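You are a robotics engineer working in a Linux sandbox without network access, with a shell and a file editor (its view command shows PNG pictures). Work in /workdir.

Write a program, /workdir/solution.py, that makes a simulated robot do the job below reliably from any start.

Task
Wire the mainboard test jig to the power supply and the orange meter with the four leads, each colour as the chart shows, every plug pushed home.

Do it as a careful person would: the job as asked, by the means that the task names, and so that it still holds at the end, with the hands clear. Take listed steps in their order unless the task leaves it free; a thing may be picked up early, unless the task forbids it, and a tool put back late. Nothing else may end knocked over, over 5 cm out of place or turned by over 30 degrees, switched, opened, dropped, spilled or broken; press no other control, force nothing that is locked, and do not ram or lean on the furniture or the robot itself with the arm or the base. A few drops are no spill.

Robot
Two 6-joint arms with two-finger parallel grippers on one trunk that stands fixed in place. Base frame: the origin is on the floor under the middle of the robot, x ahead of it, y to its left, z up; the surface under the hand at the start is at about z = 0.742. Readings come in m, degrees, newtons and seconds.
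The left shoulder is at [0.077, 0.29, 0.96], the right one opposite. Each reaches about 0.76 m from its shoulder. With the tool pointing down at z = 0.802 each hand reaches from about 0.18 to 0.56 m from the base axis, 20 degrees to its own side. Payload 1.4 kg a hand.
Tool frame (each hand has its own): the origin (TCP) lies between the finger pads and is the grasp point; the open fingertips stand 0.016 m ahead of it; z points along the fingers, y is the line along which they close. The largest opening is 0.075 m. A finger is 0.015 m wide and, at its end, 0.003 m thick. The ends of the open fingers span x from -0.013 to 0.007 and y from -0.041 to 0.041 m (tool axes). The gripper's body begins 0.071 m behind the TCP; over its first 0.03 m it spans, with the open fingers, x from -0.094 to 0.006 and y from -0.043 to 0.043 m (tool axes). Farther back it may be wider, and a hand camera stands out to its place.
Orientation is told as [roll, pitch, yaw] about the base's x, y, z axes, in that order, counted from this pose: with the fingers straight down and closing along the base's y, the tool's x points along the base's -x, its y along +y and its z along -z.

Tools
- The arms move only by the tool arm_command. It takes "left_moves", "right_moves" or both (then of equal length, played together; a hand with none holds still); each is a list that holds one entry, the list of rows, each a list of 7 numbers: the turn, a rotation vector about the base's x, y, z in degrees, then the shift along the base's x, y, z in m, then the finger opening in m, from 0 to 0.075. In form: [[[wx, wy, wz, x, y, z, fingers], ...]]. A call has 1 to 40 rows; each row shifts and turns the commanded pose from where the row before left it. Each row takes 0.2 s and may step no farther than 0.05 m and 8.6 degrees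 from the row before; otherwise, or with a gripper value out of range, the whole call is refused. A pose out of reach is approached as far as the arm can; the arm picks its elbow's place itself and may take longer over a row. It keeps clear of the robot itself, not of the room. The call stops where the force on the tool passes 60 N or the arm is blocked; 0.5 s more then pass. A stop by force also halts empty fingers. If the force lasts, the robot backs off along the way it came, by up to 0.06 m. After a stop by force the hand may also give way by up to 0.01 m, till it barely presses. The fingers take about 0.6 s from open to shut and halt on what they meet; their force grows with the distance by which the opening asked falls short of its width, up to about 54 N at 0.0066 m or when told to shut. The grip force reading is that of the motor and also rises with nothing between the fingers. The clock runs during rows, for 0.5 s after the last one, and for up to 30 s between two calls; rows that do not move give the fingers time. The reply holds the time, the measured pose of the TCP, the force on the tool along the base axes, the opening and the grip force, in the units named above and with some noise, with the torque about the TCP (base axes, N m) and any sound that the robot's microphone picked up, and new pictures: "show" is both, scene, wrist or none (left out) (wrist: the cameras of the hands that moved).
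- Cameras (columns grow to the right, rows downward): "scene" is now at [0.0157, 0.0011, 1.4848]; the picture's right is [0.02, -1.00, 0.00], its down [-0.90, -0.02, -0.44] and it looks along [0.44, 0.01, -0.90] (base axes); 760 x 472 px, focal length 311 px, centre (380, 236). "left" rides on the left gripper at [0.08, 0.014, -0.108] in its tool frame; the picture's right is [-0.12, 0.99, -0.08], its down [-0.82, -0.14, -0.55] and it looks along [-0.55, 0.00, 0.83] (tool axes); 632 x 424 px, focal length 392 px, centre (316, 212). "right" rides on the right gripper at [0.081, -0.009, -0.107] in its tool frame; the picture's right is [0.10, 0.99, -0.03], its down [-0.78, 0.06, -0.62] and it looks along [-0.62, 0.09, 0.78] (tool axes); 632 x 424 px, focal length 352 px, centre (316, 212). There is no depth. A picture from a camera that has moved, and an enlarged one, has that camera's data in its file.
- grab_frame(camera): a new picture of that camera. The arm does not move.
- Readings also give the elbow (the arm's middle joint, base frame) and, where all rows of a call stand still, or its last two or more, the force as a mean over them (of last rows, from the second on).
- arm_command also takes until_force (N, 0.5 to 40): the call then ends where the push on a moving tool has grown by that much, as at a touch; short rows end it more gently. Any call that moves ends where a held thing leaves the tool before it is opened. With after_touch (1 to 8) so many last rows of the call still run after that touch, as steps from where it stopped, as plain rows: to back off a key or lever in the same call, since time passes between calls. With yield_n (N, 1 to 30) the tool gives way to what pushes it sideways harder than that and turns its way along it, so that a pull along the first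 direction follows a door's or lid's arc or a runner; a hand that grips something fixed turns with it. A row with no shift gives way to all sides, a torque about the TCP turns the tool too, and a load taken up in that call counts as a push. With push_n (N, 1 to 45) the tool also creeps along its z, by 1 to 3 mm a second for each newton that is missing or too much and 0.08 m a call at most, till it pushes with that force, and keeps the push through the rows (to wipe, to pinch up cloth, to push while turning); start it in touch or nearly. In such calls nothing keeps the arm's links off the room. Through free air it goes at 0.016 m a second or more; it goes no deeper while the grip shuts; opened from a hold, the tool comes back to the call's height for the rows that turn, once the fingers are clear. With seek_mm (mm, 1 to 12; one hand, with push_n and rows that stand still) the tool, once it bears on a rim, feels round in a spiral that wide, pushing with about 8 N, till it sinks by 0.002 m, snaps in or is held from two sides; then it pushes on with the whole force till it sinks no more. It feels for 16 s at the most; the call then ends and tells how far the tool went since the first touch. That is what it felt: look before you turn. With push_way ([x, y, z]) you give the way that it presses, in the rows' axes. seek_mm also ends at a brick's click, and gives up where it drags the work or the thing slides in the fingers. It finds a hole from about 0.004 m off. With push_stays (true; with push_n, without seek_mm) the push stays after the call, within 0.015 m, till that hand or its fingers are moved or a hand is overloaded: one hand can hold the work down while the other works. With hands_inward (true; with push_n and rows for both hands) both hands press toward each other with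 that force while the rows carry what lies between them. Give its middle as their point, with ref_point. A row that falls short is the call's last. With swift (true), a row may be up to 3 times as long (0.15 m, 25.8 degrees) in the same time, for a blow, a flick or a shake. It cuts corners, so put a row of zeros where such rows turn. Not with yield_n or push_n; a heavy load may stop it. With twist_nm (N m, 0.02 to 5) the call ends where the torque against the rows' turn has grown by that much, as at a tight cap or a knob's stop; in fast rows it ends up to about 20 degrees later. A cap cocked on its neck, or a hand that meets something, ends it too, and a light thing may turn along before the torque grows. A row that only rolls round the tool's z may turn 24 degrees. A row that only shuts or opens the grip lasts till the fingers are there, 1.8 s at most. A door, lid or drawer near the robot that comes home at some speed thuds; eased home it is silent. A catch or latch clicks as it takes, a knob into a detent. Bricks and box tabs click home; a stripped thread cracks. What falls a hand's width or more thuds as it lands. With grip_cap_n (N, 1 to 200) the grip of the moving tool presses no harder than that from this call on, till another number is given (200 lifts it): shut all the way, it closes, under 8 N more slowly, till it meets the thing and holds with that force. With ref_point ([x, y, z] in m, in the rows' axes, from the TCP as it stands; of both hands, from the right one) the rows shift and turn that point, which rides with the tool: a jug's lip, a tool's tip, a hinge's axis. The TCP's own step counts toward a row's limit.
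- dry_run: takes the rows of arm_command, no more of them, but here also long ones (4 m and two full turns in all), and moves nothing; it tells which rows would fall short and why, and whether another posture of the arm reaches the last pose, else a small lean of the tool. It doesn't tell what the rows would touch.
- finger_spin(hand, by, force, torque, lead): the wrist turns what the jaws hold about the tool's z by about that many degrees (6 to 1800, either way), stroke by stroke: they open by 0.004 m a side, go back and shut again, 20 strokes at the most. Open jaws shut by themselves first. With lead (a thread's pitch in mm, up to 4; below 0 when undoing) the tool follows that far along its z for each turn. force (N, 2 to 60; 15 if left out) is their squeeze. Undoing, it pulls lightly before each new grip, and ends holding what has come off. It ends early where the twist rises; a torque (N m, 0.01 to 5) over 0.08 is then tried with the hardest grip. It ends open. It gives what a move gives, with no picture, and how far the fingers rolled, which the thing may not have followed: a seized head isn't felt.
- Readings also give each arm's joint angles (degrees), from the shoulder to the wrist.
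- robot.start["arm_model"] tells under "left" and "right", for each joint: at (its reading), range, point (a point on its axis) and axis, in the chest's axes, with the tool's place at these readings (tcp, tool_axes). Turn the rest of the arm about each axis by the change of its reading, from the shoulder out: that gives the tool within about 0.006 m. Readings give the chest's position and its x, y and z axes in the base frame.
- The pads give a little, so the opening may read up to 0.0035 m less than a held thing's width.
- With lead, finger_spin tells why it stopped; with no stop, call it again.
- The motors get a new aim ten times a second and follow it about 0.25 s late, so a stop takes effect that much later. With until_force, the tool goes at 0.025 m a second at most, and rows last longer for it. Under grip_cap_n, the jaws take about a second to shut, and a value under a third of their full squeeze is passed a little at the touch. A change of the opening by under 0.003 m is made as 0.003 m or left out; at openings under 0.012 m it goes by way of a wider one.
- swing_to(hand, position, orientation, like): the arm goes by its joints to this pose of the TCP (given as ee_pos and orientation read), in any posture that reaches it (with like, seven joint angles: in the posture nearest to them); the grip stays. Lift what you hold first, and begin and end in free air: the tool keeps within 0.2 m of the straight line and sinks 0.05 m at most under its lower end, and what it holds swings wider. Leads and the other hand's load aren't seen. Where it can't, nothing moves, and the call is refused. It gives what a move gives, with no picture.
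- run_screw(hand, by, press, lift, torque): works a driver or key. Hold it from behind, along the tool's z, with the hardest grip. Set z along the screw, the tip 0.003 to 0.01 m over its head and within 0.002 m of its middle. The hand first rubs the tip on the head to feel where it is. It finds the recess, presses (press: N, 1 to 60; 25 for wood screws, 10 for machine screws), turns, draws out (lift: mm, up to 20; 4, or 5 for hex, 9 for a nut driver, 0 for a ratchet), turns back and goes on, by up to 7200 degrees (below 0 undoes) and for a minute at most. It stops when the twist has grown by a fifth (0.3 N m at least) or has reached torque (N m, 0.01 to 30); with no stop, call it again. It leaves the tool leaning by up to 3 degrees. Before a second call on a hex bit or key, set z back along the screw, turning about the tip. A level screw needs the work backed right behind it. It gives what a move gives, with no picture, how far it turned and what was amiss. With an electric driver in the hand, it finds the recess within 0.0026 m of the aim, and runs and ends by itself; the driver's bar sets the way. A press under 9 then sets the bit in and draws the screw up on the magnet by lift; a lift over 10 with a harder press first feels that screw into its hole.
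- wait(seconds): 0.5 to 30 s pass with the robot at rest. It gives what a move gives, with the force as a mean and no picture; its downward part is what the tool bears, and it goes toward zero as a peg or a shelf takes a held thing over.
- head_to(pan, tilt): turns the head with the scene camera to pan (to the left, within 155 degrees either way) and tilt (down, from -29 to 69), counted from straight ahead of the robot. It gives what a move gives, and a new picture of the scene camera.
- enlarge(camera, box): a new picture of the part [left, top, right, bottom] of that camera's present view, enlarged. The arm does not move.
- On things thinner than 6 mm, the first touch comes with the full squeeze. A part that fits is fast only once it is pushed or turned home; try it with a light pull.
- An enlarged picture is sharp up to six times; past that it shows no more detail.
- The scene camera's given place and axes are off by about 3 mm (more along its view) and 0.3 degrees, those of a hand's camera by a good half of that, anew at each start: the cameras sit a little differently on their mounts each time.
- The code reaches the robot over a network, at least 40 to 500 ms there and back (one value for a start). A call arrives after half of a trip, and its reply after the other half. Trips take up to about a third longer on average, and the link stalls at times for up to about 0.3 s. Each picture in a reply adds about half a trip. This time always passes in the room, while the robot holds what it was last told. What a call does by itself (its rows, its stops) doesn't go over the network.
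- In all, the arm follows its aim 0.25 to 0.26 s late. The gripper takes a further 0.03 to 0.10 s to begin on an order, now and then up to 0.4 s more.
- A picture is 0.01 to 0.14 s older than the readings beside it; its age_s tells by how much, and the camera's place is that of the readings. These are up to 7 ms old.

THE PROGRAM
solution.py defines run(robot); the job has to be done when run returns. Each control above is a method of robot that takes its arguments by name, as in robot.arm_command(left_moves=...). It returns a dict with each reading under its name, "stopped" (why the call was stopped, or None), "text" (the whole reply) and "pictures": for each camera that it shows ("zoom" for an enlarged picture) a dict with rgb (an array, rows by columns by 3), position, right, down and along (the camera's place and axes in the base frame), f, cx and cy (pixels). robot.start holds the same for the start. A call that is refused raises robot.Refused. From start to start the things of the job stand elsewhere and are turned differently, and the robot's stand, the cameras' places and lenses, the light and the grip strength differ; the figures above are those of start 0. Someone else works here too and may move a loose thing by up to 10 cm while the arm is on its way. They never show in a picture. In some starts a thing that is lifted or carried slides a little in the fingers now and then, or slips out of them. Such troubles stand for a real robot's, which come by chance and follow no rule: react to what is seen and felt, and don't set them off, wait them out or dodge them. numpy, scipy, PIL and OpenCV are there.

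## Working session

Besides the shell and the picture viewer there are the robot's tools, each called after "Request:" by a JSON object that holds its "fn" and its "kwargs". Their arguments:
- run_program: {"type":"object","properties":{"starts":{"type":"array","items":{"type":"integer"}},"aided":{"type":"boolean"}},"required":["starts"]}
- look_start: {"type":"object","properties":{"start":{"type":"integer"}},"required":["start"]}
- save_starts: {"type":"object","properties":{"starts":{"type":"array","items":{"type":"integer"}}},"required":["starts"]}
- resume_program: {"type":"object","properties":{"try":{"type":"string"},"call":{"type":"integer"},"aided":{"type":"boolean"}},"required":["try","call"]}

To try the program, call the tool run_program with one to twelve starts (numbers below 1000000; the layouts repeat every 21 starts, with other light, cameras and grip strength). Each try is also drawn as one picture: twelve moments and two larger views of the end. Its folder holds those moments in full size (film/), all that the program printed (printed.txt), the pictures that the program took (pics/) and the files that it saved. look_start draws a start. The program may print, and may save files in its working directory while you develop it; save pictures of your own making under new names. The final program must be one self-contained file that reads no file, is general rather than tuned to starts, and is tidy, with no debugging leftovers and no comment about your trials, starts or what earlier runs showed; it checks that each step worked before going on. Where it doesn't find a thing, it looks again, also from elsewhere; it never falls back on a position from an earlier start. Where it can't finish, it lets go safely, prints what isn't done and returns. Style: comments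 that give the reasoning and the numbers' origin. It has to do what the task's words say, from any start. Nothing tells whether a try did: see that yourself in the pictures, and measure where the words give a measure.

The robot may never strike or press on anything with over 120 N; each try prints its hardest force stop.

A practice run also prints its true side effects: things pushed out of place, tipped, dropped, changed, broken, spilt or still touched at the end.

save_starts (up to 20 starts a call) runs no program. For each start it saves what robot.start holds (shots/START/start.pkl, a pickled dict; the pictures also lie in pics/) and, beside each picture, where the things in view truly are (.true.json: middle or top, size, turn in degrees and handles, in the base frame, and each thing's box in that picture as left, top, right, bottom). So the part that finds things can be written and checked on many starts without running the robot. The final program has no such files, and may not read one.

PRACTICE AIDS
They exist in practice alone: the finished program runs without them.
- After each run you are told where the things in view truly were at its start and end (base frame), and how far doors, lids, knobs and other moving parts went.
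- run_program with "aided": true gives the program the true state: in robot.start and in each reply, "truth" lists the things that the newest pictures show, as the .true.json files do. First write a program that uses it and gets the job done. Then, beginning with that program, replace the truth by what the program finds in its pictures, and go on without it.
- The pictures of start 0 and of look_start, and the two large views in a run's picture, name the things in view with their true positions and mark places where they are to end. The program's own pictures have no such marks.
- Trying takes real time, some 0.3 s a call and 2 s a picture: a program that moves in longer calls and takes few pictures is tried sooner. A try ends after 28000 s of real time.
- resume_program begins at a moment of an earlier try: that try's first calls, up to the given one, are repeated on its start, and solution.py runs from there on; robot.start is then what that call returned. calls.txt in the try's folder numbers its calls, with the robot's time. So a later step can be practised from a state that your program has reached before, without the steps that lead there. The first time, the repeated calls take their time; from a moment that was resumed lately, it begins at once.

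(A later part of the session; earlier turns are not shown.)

```bash
cd /workdir && grep -l 'heard.*pop' runs/*/printed.txt | while read f; do echo $f $(grep 'heard.*pop' $f | cut -c1-40 | tr '\n' ' '); done; cat tr.sh; grep -n 'KEPT\|^[a-z]* .* \(red\|blue\|black\|yellow\) ' runs/063_start89/printed.txt | grep -v task | cut -c1-140
```

```text
runs/063_start92/printed.txt [620] heard pop, thud stopped None
# tr.sh RUN fromKEPT toKEPT [cols]
awk "/KEPT $2 /{f=1} /KEPT $3 /{f=0} f" $1/printed.txt | grep -v "^ *$\|task\|dangle" | sed 's/    press //; s/  */ /g; s/\[ /[/g; s/\. / /g; s/\.\]/]/g; s/ \]/]/g' | cut -c1-100 | awk -v n=${4:-3} '{printf "%s%s", $0, (NR%n?" || ":"\n")}'; echo
5:KEPT s0 at call 98 t 0 cpu 22
14:jig GND black [-0.28 -0.17] ('left', 0.0, array([0.87, 0.  , 0.48]))
42:KEPT s1 at call 157 t 0 cpu 34
49:jig TEST yellow [ 0.32 -0.09] ('right', 0.0, array([0.87, 0.  , 0.48]))
56:  ring yellow 0.87 [-0.1 -1.4  0. ] [ 0.5 -0.9 -0.4]
76:KEPT s2 at call 215 t 0 cpu 44
80:jig REF blue [ 0.05 -0.14] ('right', 0.0, array([0.87, 0.  , 0.48]))
87:  ring blue 0.64 [ 0.8 -1.1  0. ] [ 0.9 -1.  -0.1]
109:KEPT s3 at call 275 t 0 cpu 52
112:jig 19 V red [ 0.16 -0.15] None
117:KEPT s4 at call 312 t 0 cpu 58
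120:jig 19 V red [ 0.16 -0.12] ('left', 0.5, array([-0.64,  0.  ,  0.77]))
128:  ring red 0.78 [-1.2 -1.9  0. ] [-1.1 -1.8 -0.6]
154:KEPT s5 at call 376 t 0 cpu 65
157:supply + red [-0.31 -0.13] ('left', 0.0, array([-0.64,  0.  ,  0.77]))
160:  ring red 0.86 [ 0.3 -1.1 -1. ] [ 0.  -1.1 -0.9]
322:KEPT s6 at call 607 t 0 cpu 73
325:supply + red [-0.25 -0.1 ] ('left', 0.0, array([-0.64,  0.  ,  0.77]))
328:  ring red 0.89 [-0.1  0.3 -0.8] [-0.3  0.2 -0.7]
362:KEPT s7 at call 673 t 0 cpu 80
364:supply - black [-0.27 -0.17] None
369:KEPT s8 at call 711 t 0 cpu 86
371:supply - black [-0.3  -0.13] ('left', 0.0, array([-0.64,  0.  ,  0.77]))
398:KEPT s9 at call 768 t 0 cpu 91
401:meter COM blue [ 0.25 -0.13] ('right', 0.0, array([0.87, 0.  , 0.48]))
428:KEPT s10 at call 824 t 0 cpu 95
430:meter V yellow [ 0.22 -0.21] ('right', 0.0, array([0.87, 0.  , 0.48]))
433:  ring red 0.83 [-0.7 -0.9  0. ] [-0.  -0.5 -0.4]
454:KEPT s11 at call 877 t 0 cpu 99
```

```bash
cd /workdir && bash tr.sh runs/063_start89 s5 s9 3
```

```text
KEPT s5 at call 376 t 0 cpu 65 || supply + red [-0.31 -0.13] ('left', 0.0, array([-0.64, 0 , 0.77])) ||  touch -4 [-0.2 1.1 -1.5] [-11.4, -8.2, 20.6]
 grip 0.0102 [2.8 0.2 -0.8] [-3.1, -0.9, 6.5] ||  ring red 0.86 [0.3 -1.1 -1] [0 -1.1 -0.9] || [-4 0 -10] 0 0 [-3.9 -0.2 -10.4] [-1 -0 -1]
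[-2 0 -10] 0 0 [-1.4 -0.5 -10.9] [-2 -0 -1] || [0 0 -10] 0 0 [0.3 -0.2 -11.2] [-2 1 -1] || [2 0 -10] 0 0 [2.3 0.3 -11.2] [-2 -1 -1]
[4 0 -10] 0 0 [2.8 0.2 -10.5] [-2 0 -1] || [6 0 -10] 0 0 [2.8 -0.1 -9.5] [-5 0 -2] || [2.8 0 -10] 2.5 0 [3 1.2 -10.6] [1 0 2]
[2.8 0 -10] 2.5 0 [3 1.2 -10.6] [1 -1 2] || [2.8 0 -8] 2.5 0 [2.8 0.8 -9.1] [-5 -2 -4] || [2.8 -0.3 -6] 2.5 0 [3.2 0.7 -6.7] [-5 -0 -5]
[2.8 -0.6 -4] 2.5 0 [3.3 0.3 -4.7] [-4 -0 -3] || [2.8 -0.8 -2] 2.5 0 [3.3 0.2 -2.8] [-4 0 -3] || [2.8 -0.9 0] 2.5 0 [4.4 -1.7 -1.1] [-10 -2 -10]
[2.8 -0.2 2] 2.5 0 [4.5 -1.7 -0.7] [-13 -1 -15] || [2.8 -0 4] 2.5 0 [4.6 -1.9 -0.2] [-20 -1 -21] || [2.8 0.2 6] 2.5 0 [4.5 -2 1] [-22 -1 -21]
[2.8 0.9 8] 2.5 0 [4.6 -1.6 3.1] [-22 -2 -20] || [2.8 1.7 10] 2.5 0 [4.9 -1.4 4.8] [-23 -3 -21] ||  rolls -20.0 20.0
[4.9 -1.4 4.8] 5 4 [4.6 -2.5 3.8] [-11 -1 -9] || [4.6 -1.3 4] 6.2 5 [4.8 -2.5 4.2] [-15 -1 -14] || [4.8 -1.3 4.4] 7.7 6.2 [4.9 -2.5 4.4] [-15 -1 -12]
[4.8 -1.7 4.5] 1.5 0 [4.7 -2 4.1] [-9 -1 -8] || [-24 -2 4.1] 0 0 [-23.9 -3.5 6.8] [2 0 2] || [-4 0 1.1] 0 0 [-3.5 -0.4 1] [-2 -0 -2]
[-2 0 1.1] 0 0 [-1.9 -0.5 0.6] [-2 1 0] || [0 0 1.1] 0 0 [0.5 -0.9 0.9] [-3 1 -1] || [2 0 1.1] 0 0 [2.7 0.1 0.1] [-1 -0 -1]
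[4 0 1.1] 0 0 [3.3 -0.9 1.9] [-2 -0 -2] || [6 0 1.1] 0 0 [4.4 -0.9 2.8] [-4 -1 -0] || [8 0 1.1] 0 0 [5.8 -1.7 3.5] [-5 -0 -4]
[10 0 1.1] 0 0 [6.3 -1.6 3.6] [-11 -3 -10] || [6.3 0 1.1] 2.5 0 [6.3 -1.5 2.1] [2 1 4] || [6.3 0 1.1] 2.5 0 [6.3 -1.5 2.1] [1 0 3]
[6.3 0 3.1] 2.5 0 [6.5 -1.8 3] [-6 -1 -5] || [6.3 0.4 5.1] 2.5 0 [6.9 -1.9 3.3] [-11 -2 -11] || [6.3 0.6 7.1] 2.5 0 [7 -2 3.8] [-14 -1 -16]
[6.3 0.8 9.1] 2.5 0 [7.1 -1.9 4.2] [-21 -1 -22] || [6.3 1 11.1] 2.5 0 [7.6 -1.9 5.4] [-21 -1 -22] || [6.3 1.6 13.1] 2.5 0 [8.3 -1.7 7.9] [-24 -2 -22]
[6.3 2.4 15.1] 2.5 0 [8.7 -1.8 8.9] [-25 -2 -26] ||  rolls -20.0 20.0 || [8.7 -1.8 8.9] 5 4 [8.5 -2 8.2] [-11 -1 -8]
[8.5 -1.6 8.3] 6.2 5 [8.3 -2.4 8.4] [-9 1 -9] || [8.3 -1.7 8.5] 7.8 6.2 [8.8 -2.3 8.2] [-11 -1 -7] || [8.7 -1.6 8.4] 1.5 0 [8.7 -1.6 7.5] [-6 -1 -1]
[-24 -1.6 7.5] 0 0 [-25.8 -3.2 9.2] [2 0 4] || [-4 0 4.5] 0 0 [-4.3 0.4 5.2] [-1 -0 0] || [-2 0 4.5] 0 0 [-1.7 0.9 3.9] [-3 1 -1]
[0 0 4.5] 0 0 [0 0.5 5.1] [-2 1 -1] || [2 0 4.5] 0 0 [2.2 0.8 5.4] [-2 1 -2] || [4 0 4.5] 0 0 [3.3 0.6 5.5] [-2 -0 -2]
[6 0 4.5] 0 0 [4.3 0.5 5.7] [-2 -1 -1] || [8 0 4.5] 0 0 [4.5 0.5 7.6] [-1 0 0] || [4.5 0 4.5] 2.5 0 [4.7 -0.2 5.5] [2 -0 2]
[4.5 0 4.5] 2.5 0 [4.7 -0.2 5.5] [0 -0 3] || [4.5 0 6.5] 2.5 0 [4.7 0.1 6.6] [-2 -2 -1] || [4.5 -0 8.5] 2.5 0 [5.9 -0.1 7.7] [-3 -1 -2]
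[4.5 -0 10.5] 2.5 0 [6.7 -0.8 8.9] [-9 -1 -9] || [4.5 0.2 12.5] 2.5 0 [7.4 -1.9 9.1] [-16 -2 -17] ||  rolls -20.0 20.0
[7.4 -1.9 9.1] 5 4 [7.9 -2.2 8.4] [-9 -0 -7] || [7.9 -1.8 8.5] 6 4.8 [8.7 -2.5 8.6] [-16 -3 -13] || [8.7 -1.8 8.7] 7.1 5.7 [8.9 -2.3 8.7] [-12 -1 -10]
[8.8 -1.7 8.8] 1.5 0 [8.8 -1.6 8.2] [-9 -1 -6] || [-24 -1.6 8.2] 0 0 [-25.9 -1.1 12.8] [2 -1 4] || [-4 2.2 -10] 0 0 [-4.4 1.1 -10.1] [-2 -0 -2]
[-2 2.2 -10] 0 0 [-2.6 1.3 -9.4] [-2 1 -0] || [0 2.2 -10] 0 0 [0.4 2.4 -10.9] [-2 -0 -2] || [2 2.2 -10] 0 0 [1.5 2.6 -10.5] [-5 -1 -3]
[4 2.2 -10] 0 0 [1.5 2.4 -10] [-6 -0 -4] || [1.5 2.2 -10] 2.5 0 [1.8 2.5 -11] [-1 0 -0] || [1.5 2.2 -10] 2.5 0 [1.8 2.5 -11] [-1 -0 -0]
[1.5 2.2 -8] 2.5 0 [1.9 2.7 -9.3] [-6 -1 -6] || [1.5 2 -6] 2.5 0 [1.8 2.7 -7.7] [-7 -1 -8] || [1.5 1.8 -4] 2.5 0 [1.9 2.8 -6.2] [-7 -1 -6]
[1.5 1.6 -2] 2.5 0 [1.9 3 -4.4] [-7 -1 -8] || [1.5 1.2 0] 2.5 0 [2.1 2.6 -2.7] [-9 2 -8] || [1.5 1.1 2] 2.5 0 [2.1 2.1 0.5] [-9 1 -7]
[1.5 1.1 4] 2.5 0 [2 2.3 2] [-8 -1 -7] || [1.5 1.1 6] 2.5 0 [2.2 2.8 2.9] [-7 -2 -6] || [1.5 1 8] 2.5 0 [2.1 2.6 4.8] [-7 -1 -5]
[1.5 0.8 10] 2.5 0 [2 2.7 7.2] [-7 -2 -5] || [1.5 0.5 12] 2.5 0 [2.1 2.2 8.1] [-8 1 -6] || [1.5 0.5 14] 2.5 0 [2.1 2.1 11.5] [-10 -1 -7]
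[-24 2.1 11.5] 0 0 [-26.4 2 10.2] [1 -0 2] || [-4 -2.2 -10] 0 0 [-5.3 -3 -8.5] [-1 1 -1] || [-2 -2.2 -10] 0 0 [-3.6 -3.3 -7.9] [-2 -1 -2]
[0 -2.2 -10] 0 0 [-0.3 -3.9 -8] [-2 1 -2] || [2 -2.2 -10] 0 0 [1.3 -4 -7.5] [-2 1 -2] || [4 -2.2 -10] 0 0 [1.7 -4.1 -6.9] [-6 -0 -3]
[6 -2.2 -10] 0 0 [1.7 -4.4 -5.3] [-7 -1 -5] || [1.7 -2.2 -10] 2.5 0 [1.9 -4.1 -8.3] [0 -0 2] || [1.7 -2.2 -10] 2.5 0 [1.9 -4.1 -8.3] [0 1 2]
[1.7 -2.2 -8] 2.5 0 [1.7 -4 -7] [-7 -1 -6] || [1.7 -1.6 -6] 2.5 0 [1.9 -4 -5.6] [-7 -1 -6] || [1.7 -1 -4] 2.5 0 [2 -3.4 -3.5] [-8 -3 -5]
[1.7 -0.4 -2] 2.5 0 [1.8 -2.9 -1.7] [-7 -1 -6] || [1.7 -0 0] 2.5 0 [1.9 -2.8 1.7] [-7 -2 -6] || [1.7 0.3 2] 2.5 0 [1.8 -1.8 3.1] [-8 -3 -6]
[1.7 0.1 4] 2.5 0 [2 -2.3 5.3] [-4 -1 -2] || [1.7 0.2 6] 2.5 0 [2.8 -1.3 6.8] [-3 -1 -2] || [1.7 -0.1 8] 2.5 0 [3.5 -1.2 7.9] [-0 -0 -0]
[1.7 -0.4 10] 2.5 0 [4 -1.6 8.3] [-7 -1 -8] ||  rolls -20.0 20.0 || [4 -1.6 8.3] 5 4 [5 -3.4 8.3] [-15 -2 -11]
[5 -1.7 8.7] 5.8 4.6 [6.2 -3.4 8.8] [-20 -2 -17] || [6.2 -1.8 9.1] 6.5 5.2 [6.4 -3.7 8.7] [-16 1 -13] || [6.4 -1.8 9.1] 8 6.4 [6.3 -3.7 9.3] [-26 -4 -23]
[6.2 -2.9 9.5] 1.5 0 [6.5 -3.3 8.9] [-21 -2 -18] || [-24 -3.3 8.9] 0 0 [-26.4 -4.1 10.3] [2 0 1] || [-4 4.4 -10] 0 0 [-3.6 4.6 -9.2] [0 0 1]
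[-2 4.4 -10] 0 0 [-1.6 4.4 -10.1] [-3 -1 -2] || [0 4.4 -10] 0 0 [-1.2 4.1 -7.5] [-6 1 -4] || [2 4.4 -10] 0 0 [-1.2 3.6 -6.1] [-9 -1 -5]
[-1.2 4.4 -10] 2.5 0 [-0.8 3.7 -9.2] [0 0 4] || [-1.2 4.4 -10] 2.5 0 [-0.9 3.7 -9.1] [-0 0 2] || [-1.2 4.4 -8] 2.5 0 [-1.3 3.8 -8] [-7 -0 -6]
[-1.2 4.6 -6] 2.5 0 [-1 3.3 -6.5] [-7 -1 -6] || [-1.2 5 -4] 2.5 0 [-0.8 3.7 -4.6] [-7 0 -6] || [-1.2 5.3 -2] 2.5 0 [-0.7 3.4 -2.6] [-9 -1 -7]
[-1.2 5.8 0] 2.5 0 [-1.2 4.2 -0.1] [-6 -1 -5] || [-1.2 5.9 2] 2.5 0 [-1 3.7 1.9] [-7 -0 -6] || [-1.2 6.3 4] 2.5 0 [-0.9 4.5 4.5] [-7 -1 -6]
[-1.2 6.2 6] 2.5 0 [-0.9 4.1 6.2] [-9 -1 -6] || [-1.2 6.4 8] 2.5 0 [-0.8 4.2 9.2] [-8 -2 -6] || [-24 4.2 9.2] 0 0 [-24.8 2.9 13.4] [2 0 3]
[-4 -4.4 -10] 0 0 [-5.8 -4.7 -9.7] [-1 -0 1] || [-2 -4.4 -10] 0 0 [-3 -4.7 -9.7] [-2 -1 -2] || [0 -4.4 -10] 0 0 [-1.2 -4.7 -9.6] [-4 0 -1]
[2 -4.4 -10] 0 0 [-1.1 -4.8 -9.5] [-3 0 -2] || [-1.1 -4.4 -10] 2.5 0 [-0.6 -4.6 -11] [-1 -1 2] || [-1.1 -4.4 -10] 2.5 0 [-0.6 -4.6 -11] [-1 -0 3]
[-1.1 -4.4 -8] 2.5 0 [-0.8 -4.7 -9.5] [-6 -1 -6] || [-1.1 -4.3 -6] 2.5 0 [-1 -4.5 -7.8] [-6 -1 -5] || [-1.1 -4.2 -4] 2.5 0 [-1 -4.1 -6.1] [-5 -0 -4]
[-1.1 -4.4 -2] 2.5 0 [-0.8 -4.5 -4.5] [-5 0 -5] || [-1.1 -4.3 0] 2.5 0 [-0.7 -4.6 -1.2] [-7 -1 -4] || [-1.1 -4.2 2] 2.5 0 [-1 -4.2 0.8] [-6 -1 -5]
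[-1.1 -4.3 4] 2.5 0 [-0.8 -4 3.2] [-7 -1 -4] || [-1.1 -4.5 6] 2.5 0 [-1.2 -3.8 4] [-2 -0 -3] || [-1.1 -4.7 8] 2.5 0 [-0.3 -3.7 6.1] [-3 -0 -2]
[-1.1 -5 10] 2.5 0 [1.5 -4.3 7.4] [-0 1 -2] || [-1.1 -5 12] 2.5 0 [1.8 -4.6 8.2] [-8 -1 -9] || [-1.1 -5 14] 2.5 0 [1.7 -4.4 8.4] [-8 -1 -10]
 rolls -20.0 20.0 || [1.7 -4.4 8.4] 5 4 [1.9 -4.9 8.4] [-14 -1 -11] || [1.9 -4.4 8.5] 6.2 5 [2.2 -5 8] [-11 0 -5]
[2.2 -4.4 8.1] 7.6 6.1 [1.8 -5 8.3] [-10 -0 -7] || [1.7 -4.3 8.4] 1.5 0 [1.5 -4.1 8] [-1 1 -1] || [-24 -4.1 8] 0 0 [-28.4 -6.9 9.5] [1 -0 4]
[-4 -4.4 5] 0 0 [-4.3 -4 6] [-3 0 -2] || [-2 -4.4 5] 0 0 [-2.4 -4 5.8] [-0 0 -2] || [0 -4.4 5] 0 0 [-0.8 -3.8 6.3] [-3 -1 -2]
[2 -4.4 5] 0 0 [0 -4.3 7.1] [-3 -1 -3] || [4 -4.4 5] 0 0 [1.5 -4.3 8.2] [-4 -0 -2] || [1.5 -4.4 5] 2.5 0 [0.6 -3 7.3] [1 0 1]
[1.5 -4.4 5] 2.5 0 [0.6 -3 7.3] [2 -0 2] || [-24 -3 7.3] 0 0 [-25.2 -2.5 10.4] [1 -0 2] || supply +: the pin did not find the hole.
 touch 2 [0.1 1 2.2] [-2.9, 0.1, 2.7] || KEPT s6 at call 607 t 0 cpu 73 || supply + red [-0.25 -0.1] ('left', 0.0, array([-0.64, 0 , 0.77]))
 touch -4 [-1.1 1.8 -1.1] [-8.0, -3.2, 13.3] ||  grip 0.0102 [1.5 1 -0.7] [-1.8, -2.5, 4.3] ||  ring red 0.89 [-0.1 0.3 -0.8] [-0.3 0.2 -0.7]
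[-4 0 -10] 0 0 [-4.3 0.6 -10.6] [-2 -0 -1] || [-2 0 -10] 0 0 [-1.8 -0.2 -10.4] [-3 -1 -2] || [0 0 -10] 0 0 [-0.5 -0.4 -9.5] [-2 1 -2]
[2 0 -10] 0 0 [1.4 -0.7 -9.2] [-2 0 -1] || [4 0 -10] 0 0 [3.4 -0 -9.3] [-2 0 -1] || [6 0 -10] 0 0 [4.5 -0.4 -7.7] [-5 -1 -3]
[8 0 -10] 0 0 [4.6 -0.5 -6.2] [-5 0 -3] || [4.6 0 -10] 2.5 0 [4.9 0.5 -7.9] [1 -1 3] || [4.6 0 -10] 2.5 0 [4.9 0.5 -7.9] [1 0 2]
[4.6 0 -8] 2.5 0 [5 -0.1 -7.6] [-2 0 0] || [4.6 0 -6] 2.5 0 [4.9 0.1 -5.6] [-6 -1 -6] || [4.6 -0 -4] 2.5 0 [4.7 0 -3.5] [-6 -0 -4]
[4.6 -0 -2] 2.5 0 [4.9 0.1 -1.7] [-6 -1 -6] || [4.6 -0.1 0] 2.5 0 [4.9 -0.3 0.5] [0 -0 -1] || [4.6 0.1 2] 2.5 0 [5.1 0.7 1.2] [-1 0 -2]
[4.6 -0.1 4] 2.5 0 [6.6 0.8 2.6] [-1 -0 -1] || [4.6 -0.3 6] 2.5 0 [7.7 -0.4 2.8] [-4 -1 -3] ||  rolls -20.0 20.0
[7.7 -0.4 2.8] 5 4 [8.6 -0.7 2.9] [-7 -1 -5] || [8.6 -0.5 3] 5.8 4.7 [10.3 -0.7 2.9] [-9 -1 -5] || [10.3 -0.5 2.9] 6.3 5 [10.8 0.2 3.4] [-8 -2 -8]
[10.8 -0.5 3.3] 7.5 6 [11.4 -0.7 3.4] [-14 -2 -12] || [11.4 -0.6 3.4] 9 7.2 [11.7 -0.8 3.4] [-13 -1 -15] || [11.7 -0.6 3.4] 11 8.8 [12.4 -0.8 3.1] [-13 -3 -15]
[12.4 -0.5 3.2] 13 10.4 [13.3 -1.5 2.9] [-15 -1 -17] || [13.3 -0.5 3.2] 15.1 12.1 [14.2 -2 3.6] [-26 -2 -29] || [14.2 -0.7 3.9] 17.6 14 [15 -2.1 4] [-30 -1 -33]
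[15 -0.7 4.2] 20.6 16.5 [15.6 -2 4.1] [-30 -2 -35] || [15.6 -0.8 4.3] 24.7 19.8 [16.9 -3.4 4.2] [-35 -1 -36] ||  [661] heard None stopped stopped in row 3 (left hand): the force on the tool passed its limit at 63
Easing off: stopped in row 3 (left hand): the force on the tool passed its limit at 63 N (the readin ||  [662] heard None stopped stopped in row 3 (left hand): the force on the tool passed its limit at 65 || Leaving the plug as it is: stopped in row 3 (left hand): the force on the tool passed its limit at 6
KEPT s7 at call 673 t 0 cpu 80 || supply - black [-0.27 -0.17] None ||  stage left 1.95 0 [-0.273 -0.166 -0.298 -0.131] 116 36
 touch -4 [0.1 -1.8 0.1] [-2.9, 0.5, 16.2] ||  grip 0.0102 [0.2 -1.4 0.7] [0.2, 0.9, 7.7] ||  touch 2 [1.1 0.1 1.6] [-0.9, -0.3, 0.5]
KEPT s8 at call 711 t 0 cpu 86 || supply - black [-0.3 -0.13] ('left', 0.0, array([-0.64, 0 , 0.77])) ||  touch -4 [-0.2 1.1 -1.4] [-8.2, -6.9, 16.1]
 grip 0.0102 [3.4 0.4 -0.6] [-0.8, -1.5, 3.5] ||  ring plain 0.58 [-0.3 0.9 -0.9] [-0.3 0.9 -0.9] || [-4 0 -10] 0 0 [-3.4 0.7 -10.5] [-0 1 -2]
[-2 0 -10] 0 0 [-0.9 1.5 -11.6] [-2 1 -0] || [0 0 -10] 0 0 [1.3 1.7 -12.1] [-3 1 -2] || [2 0 -10] 0 0 [2.6 2.4 -12.3] [-2 1 -1]
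[4 0 -10] 0 0 [3 1.9 -9.4] [-5 -1 -4] || [6 0 -10] 0 0 [3.2 1.5 -7.9] [-5 -0 -2] || [3.2 0 -10] 2.5 0 [3.3 2.2 -10] [1 0 3]
[3.2 0 -10] 2.5 0 [3.3 2.3 -10] [1 -1 3] || [3.2 -0 -8] 2.5 0 [3 2.3 -9] [-6 -0 -8] || [3.2 -0.6 -6] 2.5 0 [3.4 1.5 -7.2] [-7 1 -7]
[3.2 -1.3 -4] 2.5 0 [4 1.1 -4.1] [-4 1 -2] || [3.2 -1.8 -2] 2.5 0 [4.8 0.4 -2.8] [-2 1 -1] || [3.2 -1.9 0] 2.5 0 [5.8 0.1 -2.5] [-0 -0 -1]
[3.2 -1.9 2] 2.5 0 [8.2 0.1 -1.8] [-4 -0 -5] ||  rolls -20.0 20.0 || [8.2 0.1 -1.8] 5 4 [10.8 2 -2.3] [3 -1 4]
[10.8 0.3 -2.6] 5 4 [11.6 0.8 -2.5] [2 -1 3] || [11.6 0.3 -2.6] 5.8 4.7 [12.6 1.3 -2.4] [3 0 3] || [12.6 0.3 -2.5] 6.7 5.4 [13.8 0.9 -2.5] [-1 -1 2]
[13.8 0.3 -2.6] 7.6 6.1 [15.7 0.3 -2.6] [4 0 7] ||  [756] heard snap stopped None || [15.7 0.3 -2.6] 8.1 6.5 [18 0.4 -2.5] [-2 -0 2]
[17.9 0.9 -2.3] 1.5 0 [17.7 1.8 -2.1] [-3 -0 -0] || 
```

```bash
cd /workdir && cat t17.py; ls runs | awk -F_ '{print $1}' | uniq -c | tail -22 | tr '\n' ' '; python3 t17.py runs/063_* runs/053_* | cut -c1-230
```

```text
import sys,re,numpy as np
rows=[]
for R in sys.argv[1:]:
    cur=None
    for l in open(R+'/printed.txt'):
        m=re.match(r"((?:jig|supply|meter) .*) (red|black|blue|yellow) \[.*\('(left|right)', .*array\(\[(.*)\]\)",l)
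        if m: cur=dict(R=R[-3:],name=m[1],side=m[3],ax=float(m[4].split(',')[0]),P=[],snap=None,pushes=0); rows.append(cur)
        elif cur and l.startswith('    press'): cur['P'].append([float(x) for x in re.findall(r'-?\d+\.?\d*',l)])
        elif cur and 'heard snap' in l and cur['snap'] is None: cur['snap']=len(cur['P'])
        elif cur and l.startswith('    rolls'): cur['pushes']+=1; cur['p0']=len(cur['P']); cur['rolls']=l.split()[1:]
        elif l.startswith('KEPT'): cur=None
S=[];D=[];F=[];L=[];C=[]
for r in rows:
    P=np.array(r['P'])
    if not len(P): continue
    sw=np.flatnonzero(P[:,3]==2.5); s=P[sw[0],5]
    lands=[P[i,5] for i in sw[:-1] if P[i-1,3]==0 and P[i+1,3]==2.5]; s=lands[0]
    S.append(s); L.append(len(lands)); 
    if len(lands)>1: C.append((r['R'],r['name'][-3:],r['snap'] is not None,np.round(np.array(lands)-s,1)[1:].tolist()))
    if r['snap'] is not None and r['snap']<len(P):
        if 'supply' in r['name']:
            Q=P[r['p0']:r['snap']+1]; print(r['R'],r['name'][-1],r['side'][0],r['ax'],r['rolls'],'s%.0f'%s,r['pushes'],' '.join('%.0f'%x for x in Q[:,5]-s),'F %.0f D %.0f'%tuple(Q[-1,3:5]))
        else: D.append(P[r['snap']+1,5]-lands[-1]); F.append(P[r['snap'],3])
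pc=lambda x:np.percentile(x,[0,2,10,50,90,98,100]).round(1)
print('surface',pc(S),np.sort(S)[:8],np.sort(S)[-5:]);print('depth',pc(D),'F',pc(F),'lands',np.bincount(L),'pushes',np.bincount([r['pushes'] for r in rows])); print(C)
import collections
B=collections.defaultdict(list)
for r in rows:
    P=np.array(r['P'])
    if r['snap'] is not None and r['snap']<len(P): B[r['R']].append(('S' if 'supply' in r['name'] else '')+'%.0f'%P[r['snap'],3])
for k in B: print(k,' '.join(B[k]))
      1 042       1 043       1 044       1 045       1 046       1 047       3 048       1 049       1 050       9 051       1 052      12 053       1 054       1 055       1 056       1 057       1 058       1 059       1 060       1 061       1 062      12 063 107 + l -0.64 ['-26.0', '14.0'] s1 1 5 7 11 14 F 5 D 4
107 - l -0.77 ['-16.0', '24.0'] s0 1 6 6 7 8 9 11 16 F 11 D 9
t72 - l -0.64 ['-20.0', '20.0'] s4 1 6 8 9 9 10 13 14 F 9 D 7
t72 + r -0.77 ['-20.0', '20.0'] s5 2 24 25 25 26 29 30 33 36 39 F 13 D 2
t84 + r -0.64 ['-20.0', '20.0'] s6 1 8 12 15 F 5 D 4
t84 - r -0.64 ['-20.0', '20.0'] s7 2 22 24 F 5 D 2
t85 - l -0.64 ['-20.0', '20.0'] s2 1 6 8 9 11 12 14 F 8 D 6
t85 + l -0.64 ['-30.0', '10.0'] s3 1 5 8 10 13 14 F 5 D 4
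t87 + l -0.64 ['-30.0', '10.0'] s4 1 6 8 9 10 11 12 13 15 F 11 D 9
t87 - l -0.64 ['-20.0', '20.0'] s4 1 8 10 12 15 F 5 D 4
t88 + r -0.64 ['-20.0', '20.0'] s2 1 7 10 11 13 F 6 D 4
t88 - l -0.64 ['-18.0', '22.0'] s1 1 7 10 13 15 F 5 D 4
t89 - l -0.64 ['-20.0', '20.0'] s3 1 8 8 9 10 12 15 F 8 D 6
t90 - l -0.64 ['-20.0', '20.0'] s4 1 7 10 12 13 14 16 F 7 D 7
t90 + l -0.64 ['-26.0', '14.0'] s4 1 5 8 10 12 13 15 F 6 D 5
t91 + r -0.64 ['-20.0', '20.0'] s4 1 5 6 7 9 10 11 15 F 10 D 8
t91 - r -0.64 ['-14.0', '26.0'] s2 1 8 10 11 12 16 F 7 D 6
t92 - l 0.96 ['-26.0', '14.0'] s2 2 14 15 F 6 D 5
t92 + l 0.96 ['-20.0', '20.0'] s8 2 26 26 27 28 29 30 32 34 F 21 D 17
t93 - r -0.64 ['-10.0', '30.0'] s5 1 11 17 F 5 D 4
t93 + l -0.64 ['-20.0', '20.0'] s-0 1 6 8 10 12 F 5 D 4
t94 - r -0.64 ['-20.0', '20.0'] s2 1 5 9 11 13 15 F 6 D 5
t94 + r -0.64 ['-20.0', '20.0'] s3 1 7 9 10 12 13 14 F 7 D 6
t63 + r -0.87 ['-22.0', '18.0'] s3 1 9 11 13 14 16 F 6 D 4
t64 - l -0.64 ['-20.0', '20.0'] s2 1 8 10 13 15 F 5 D 4
t64 + l -0.64 ['-30.0', '10.0'] s2 1 4 5 7 8 11 14 F 8 D 6
t65 + l -0.64 ['-26.0', '14.0'] s1 1 6 10 14 F 5 D 4
t65 - l -0.64 ['-20.0', '20.0'] s4 1 5 5 5 6 9 13 14 F 8 D 7
t66 - l -0.64 ['-20.0', '20.0'] s2 1 8 11 13 F 4 D 4
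t66 + l -0.64 ['-30.0', '10.0'] s2 1 6 10 13 15 F 5 D 4
t67 - r -0.64 ['-20.0', '20.0'] s2 1 5 8 10 11 13 14 F 6 D 5
t67 + r -0.64 ['-20.0', '20.0'] s3 1 5 8 11 13 F 5 D 4
t68 + l -0.64 ['-20.0', '20.0'] s6 1 5 6 7 7 8 10 12 13 F 12 D 9
t68 - l -0.64 ['-20.0', '20.0'] s4 1 5 6 8 10 11 12 14 F 9 D 7
t69 - l -0.64 ['-20.0', '20.0'] s3 1 5 9 10 12 12 15 16 F 8 D 7
t69 + l -0.64 ['-26.0', '14.0'] s2 1 6 9 12 15 F 5 D 4
t70 - r -0.64 ['-14.0', '26.0'] s5 1 6 10 11 12 14 16 F 6 D 6
t70 + r -0.64 ['-20.0', '20.0'] s2 1 4 8 10 11 11 15 F 7 D 6
t71 - l 0.98 ['-20.0', '20.0'] s1 1 8 11 14 16 19 21 24 F 6 D 7
t71 + r -0.64 ['-20.0', '20.0'] s4 2 29 F 5 D 4
t72 + l -0.64 ['-20.0', '20.0'] s1 1 7 9 10 11 12 13 15 F 9 D 7
t73 - r -0.64 ['-20.0', '20.0'] s3 1 5 9 10 12 14 F 6 D 4
t73 + r -0.64 ['-20.0', '20.0'] s5 1 6 10 11 12 13 15 F 7 D 6
t86 + l -0.64 ['-26.0', '14.0'] s4 1 6 10 14 F 5 D 4
t86 - l -0.77 ['-16.0', '24.0'] s1 1 7 8 10 13 16 F 6 D 5
surface [-11.2  -3.2  -1.6  -0.1   3.5   6.    9.1] [-11.2  -4.4  -3.7  -3.6  -3.2  -3.   -2.6  -2.3] [6.  6.6 7.  8.5 9.1]
depth [11.8 12.6 13.5 14.5 15.5 16.2 29.5] F [ 4.5  4.9  5.1  8.4 12.4 17.2 20.8] lands [  0 184   6   5   1   1   0   1   1] pushes [ 15 185  10   1   2   1]
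[('t85', 'r V', True, [-0.2]), ('t87', 'r V', False, [1.6]), ('t87', 'r V', False, [4.5]), ('t87', 'r V', False, [1.9]), ('t88', 'COM', False, [2.2, 0.3, -0.1, 1.8, 0.5, 0.0]), ('t89', 'y +', False, [3.3, 1.7, -1.2, -1.1, -3.8, -3
107 5 7 5 7 S5 S11 7 5
t72 9 11 9 12 S9 S13 11 17 10 12 9 15 S9 12 17
t84 8 7 8 7 S5 S5 7 12
t85 11 9 7 17 S8 S5 6 8
t87 5 5 6 8 S11 S5 8
t88 12 13 21 14 S6 S5 12 5
t89 5 5 6 5 S8 9 7
t90 9 11 11 5 S7 S6 6 7
t91 9 19 10 8 S10 S7 10 17
t92 9 9 16 13 S6 S21 6 8
t93 6 5 5 6 S5 S5 8 8
t94 12 10 10 11 S6 S7 10 10
t63 8 9 14 8 S6 10 11
t64 6 8 7 7 S5 S8 7 6
t65 7 4 6 5 S5 S8 8
t66 5 6 7 6 S4 S5 8 6
t67 12 12 10 9 S6 S5 11 11
t68 8 8 6 9 S12 S9 10 6
t69 8 10 7 10 S8 S5 5 8
t70 8 12 9 10 S6 S7 12 12
t71 6 7 9 11 S6 S5 7 7
t73 13 9 10 9 S6 S7 8 11
t86 5 8 5 4 S5 S6 5 6
```

```bash
cd /workdir && bash tr.sh runs/063_start89 s9 s11 3; grep -n 'KEPT\|^meter' runs/063_start87/printed.txt | cut -c1-100 | sed -n 1,22p; grep -n 'KEPT\|^meter' runs/063_start88/printed.txt | cut -c1-100 | tail -12
```

```text
KEPT s9 at call 768 t 0 cpu 91 || meter COM blue [0.25 -0.13] ('right', 0.0, array([0.87, 0 , 0.48])) ||  touch -1 [0.7 0.9 1] [-1.0, -2.1, 1.2]
 grip 0.0102 [-0.4 1 1] [-0.5, -0.6, 0.0] ||  ring plain 0.73 [1.3 0.3 0] [0.5 -0.2 0.5] || [-4 0 -10] 0 0 [-5 0 -9.9] [-2 0 1]
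[-2 0 -10] 0 0 [-3.1 0.2 -9.7] [-2 1 0] || [0 0 -10] 0 0 [-1.1 0.4 -9.7] [-2 -0 1] || [2 0 -10] 0 0 [-0.2 0.4 -9] [-3 -1 -0]
[4 0 -10] 0 0 [0.3 0 -7.2] [-7 -0 -4] || [0.3 0 -10] 2.5 0 [-0.1 0.2 -8.8] [2 0 1] || [0.3 0 -10] 2.5 0 [-0.1 0.2 -8.8] [1 -0 1]
[0.3 0 -8] 2.5 0 [0 0.3 -8.6] [-2 -1 -2] || [0.3 -0 -6] 2.5 0 [0.8 0.4 -8.1] [-12 -0 -12] || [0.3 -0.1 -4] 2.5 0 [0.9 0.6 -7.1] [-12 -1 -12]
[0.3 -0.2 -2] 2.5 0 [0.7 -0.2 -3.9] [-7 -0 -3] || [0.3 -0.1 0] 2.5 0 [1 0.1 -2.3] [-4 1 -2] || [0.3 -0.2 2] 2.5 0 [2.6 0.9 -1.8] [-2 -0 -2]
[0.3 -0.3 4] 2.5 0 [4.2 0.8 -1.2] [-5 0 -5] ||  rolls -8.0 6.0 || [4.2 0.8 -1.2] 5 0 [6 1.1 -2.5] [-3 -1 3]
[6 0.8 -1.2] 6.2 0 [8.5 0.6 -3.9] [0 -1 7] || [8.5 0.8 -1.2] 6.6 0 [10.9 1.4 -3.8] [-2 -1 6] || [10.9 0.8 -1.2] 6.7 0 [12 1.3 -3.6] [-3 0 2]
[12 0.8 -1.2] 7.7 0 [13.7 1 -3.9] [-5 -1 3] ||  [812] heard snap stopped None || [13.7 0.8 -1.2] 8.6 0 [16.6 1.3 -4.4] [-4 -1 5]
[13 1.3 -2.4] 1.5 0 [14.1 0.7 -2.4] [5 -1 6] || KEPT s10 at call 824 t 0 cpu 95 || meter V yellow [0.22 -0.21] ('right', 0.0, array([0.87, 0 , 0.48]))
 touch -1 [1.7 0 1.2] [-2.1, -1.4, 4.0] ||  grip 0.0102 [1 -0.9 1.5] [0.8, 2.8, 2.7] ||  ring red 0.83 [-0.7 -0.9 0] [-0 -0.5 -0.4]
[-4 0 -10] 0 0 [-3.1 -0.2 -10.3] [-2 0 -1] || [-2 0 -10] 0 0 [-1.5 -0 -10.4] [-2 0 0] || [0 0 -10] 0 0 [-1.4 0.9 -9.5] [-1 0 -1]
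[2 0 -10] 0 0 [-0.5 0.7 -8.3] [-6 0 -5] || [-0.5 0 -10] 2.5 0 [-0.5 1.4 -9] [-3 -2 2] || [-0.5 0 -10] 2.5 0 [-0.5 1.4 -9] [-2 -1 1]
[-0.5 0 -8] 2.5 0 [-0.5 1.1 -8.5] [-7 1 -8] || [-0.5 -0.1 -6] 2.5 0 [-0.1 1.4 -8.2] [-13 2 -14] || [-0.5 -0.3 -4] 2.5 0 [-0.2 1.5 -6.9] [-12 1 -14]
[-0.5 -0.7 -2] 2.5 0 [0.4 0.5 -2] [-4 1 -2] || [-0.5 -1 0] 2.5 0 [1.5 0.5 -1.1] [-3 1 -2] || [-0.5 -1.1 2] 2.5 0 [3.3 1.2 -0.7] [-3 1 -3]
[-0.5 -1.2 4] 2.5 0 [4.4 1.3 -0.6] [-6 1 -7] ||  rolls -8.0 6.0 || [4.4 1.3 -0.6] 5 0 [7.8 0.6 -2] [0 -1 4]
[7.8 1.3 -0.6] 5.6 0 [9.5 1.8 -1.6] [-3 -1 1] || [9.5 1.3 -0.6] 6.2 0 [11.5 1.5 -2] [-8 -1 1] ||  [865] heard snap stopped None
[11.5 1.3 -0.6] 6.6 0 [14.3 0.6 -2.3] [-1 -3 5] || [11.5 0.6 -0.7] 1.5 0 [13.1 0.3 -1.3] [-1 -1 3] || 
5:KEPT s0 at call 98 t 0 cpu 24
42:KEPT s1 at call 156 t 0 cpu 36
79:KEPT s2 at call 217 t 0 cpu 46
113:KEPT s3 at call 276 t 0 cpu 54
146:KEPT s4 at call 337 t 0 cpu 61
154:KEPT s5 at call 375 t 0 cpu 67
189:KEPT s6 at call 436 t 0 cpu 72
217:KEPT s7 at call 493 t 0 cpu 77
220:meter V yellow [ 0.34 -0.17] ('right', 0.0, array([0.87, 0.  , 0.48]))
260:meter V: the pin did not meet the panel where it should, so the plug or the panel has shifted.
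262:KEPT s8 at call 579 t 0 cpu 81
265:meter COM blue [ 0.29 -0.13] ('right', 0.0, array([0.87, 0.  , 0.48]))
290:KEPT s9 at call 634 t 0 cpu 86
292:meter V yellow [ 0.36 -0.11] None
297:KEPT s10 at call 672 t 0 cpu 91
299:meter V yellow [ 0.33 -0.2 ] ('right', 0.1, array([0.87, 0.  , 0.48]))
350:meter V: the pin did not meet the panel where it should, so the plug or the panel has shifted.
352:KEPT s11 at call 773 t 0 cpu 95
354:meter V yellow [ 0.37 -0.11] ('right', 0.1, array([0.87, 0.  , 0.48]))
410:meter V: the pin did not meet the panel where it should, so the plug or the panel has shifted.
412:KEPT s12 at call 879 t 0 cpu 99
414:meter V yellow [ 0.37 -0.17] None
264:KEPT s8 at call 574 t 0 cpu 81
266:meter COM blue [-0.09 -0.14] None
271:KEPT s9 at call 612 t 0 cpu 86
273:meter COM blue [-0.12 -0.09] ('right', 0.1, array([-0.64,  0.  ,  0.77]))
420:meter COM: the pin did not find the hole.
422:KEPT s10 at call 823 t 0 cpu 92
424:meter COM blue [ 0.32 -0.08] None
429:KEPT s11 at call 861 t 0 cpu 97
431:meter COM blue [ 0.25 -0.18] None
436:KEPT s12 at call 899 t 0 cpu 104
438:meter COM blue [ 0.18 -0.19] ('right', 0.0, array([0.87, 0.  , 0.48]))
479:KEPT s13 at call 969 t 0 cpu 108
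```

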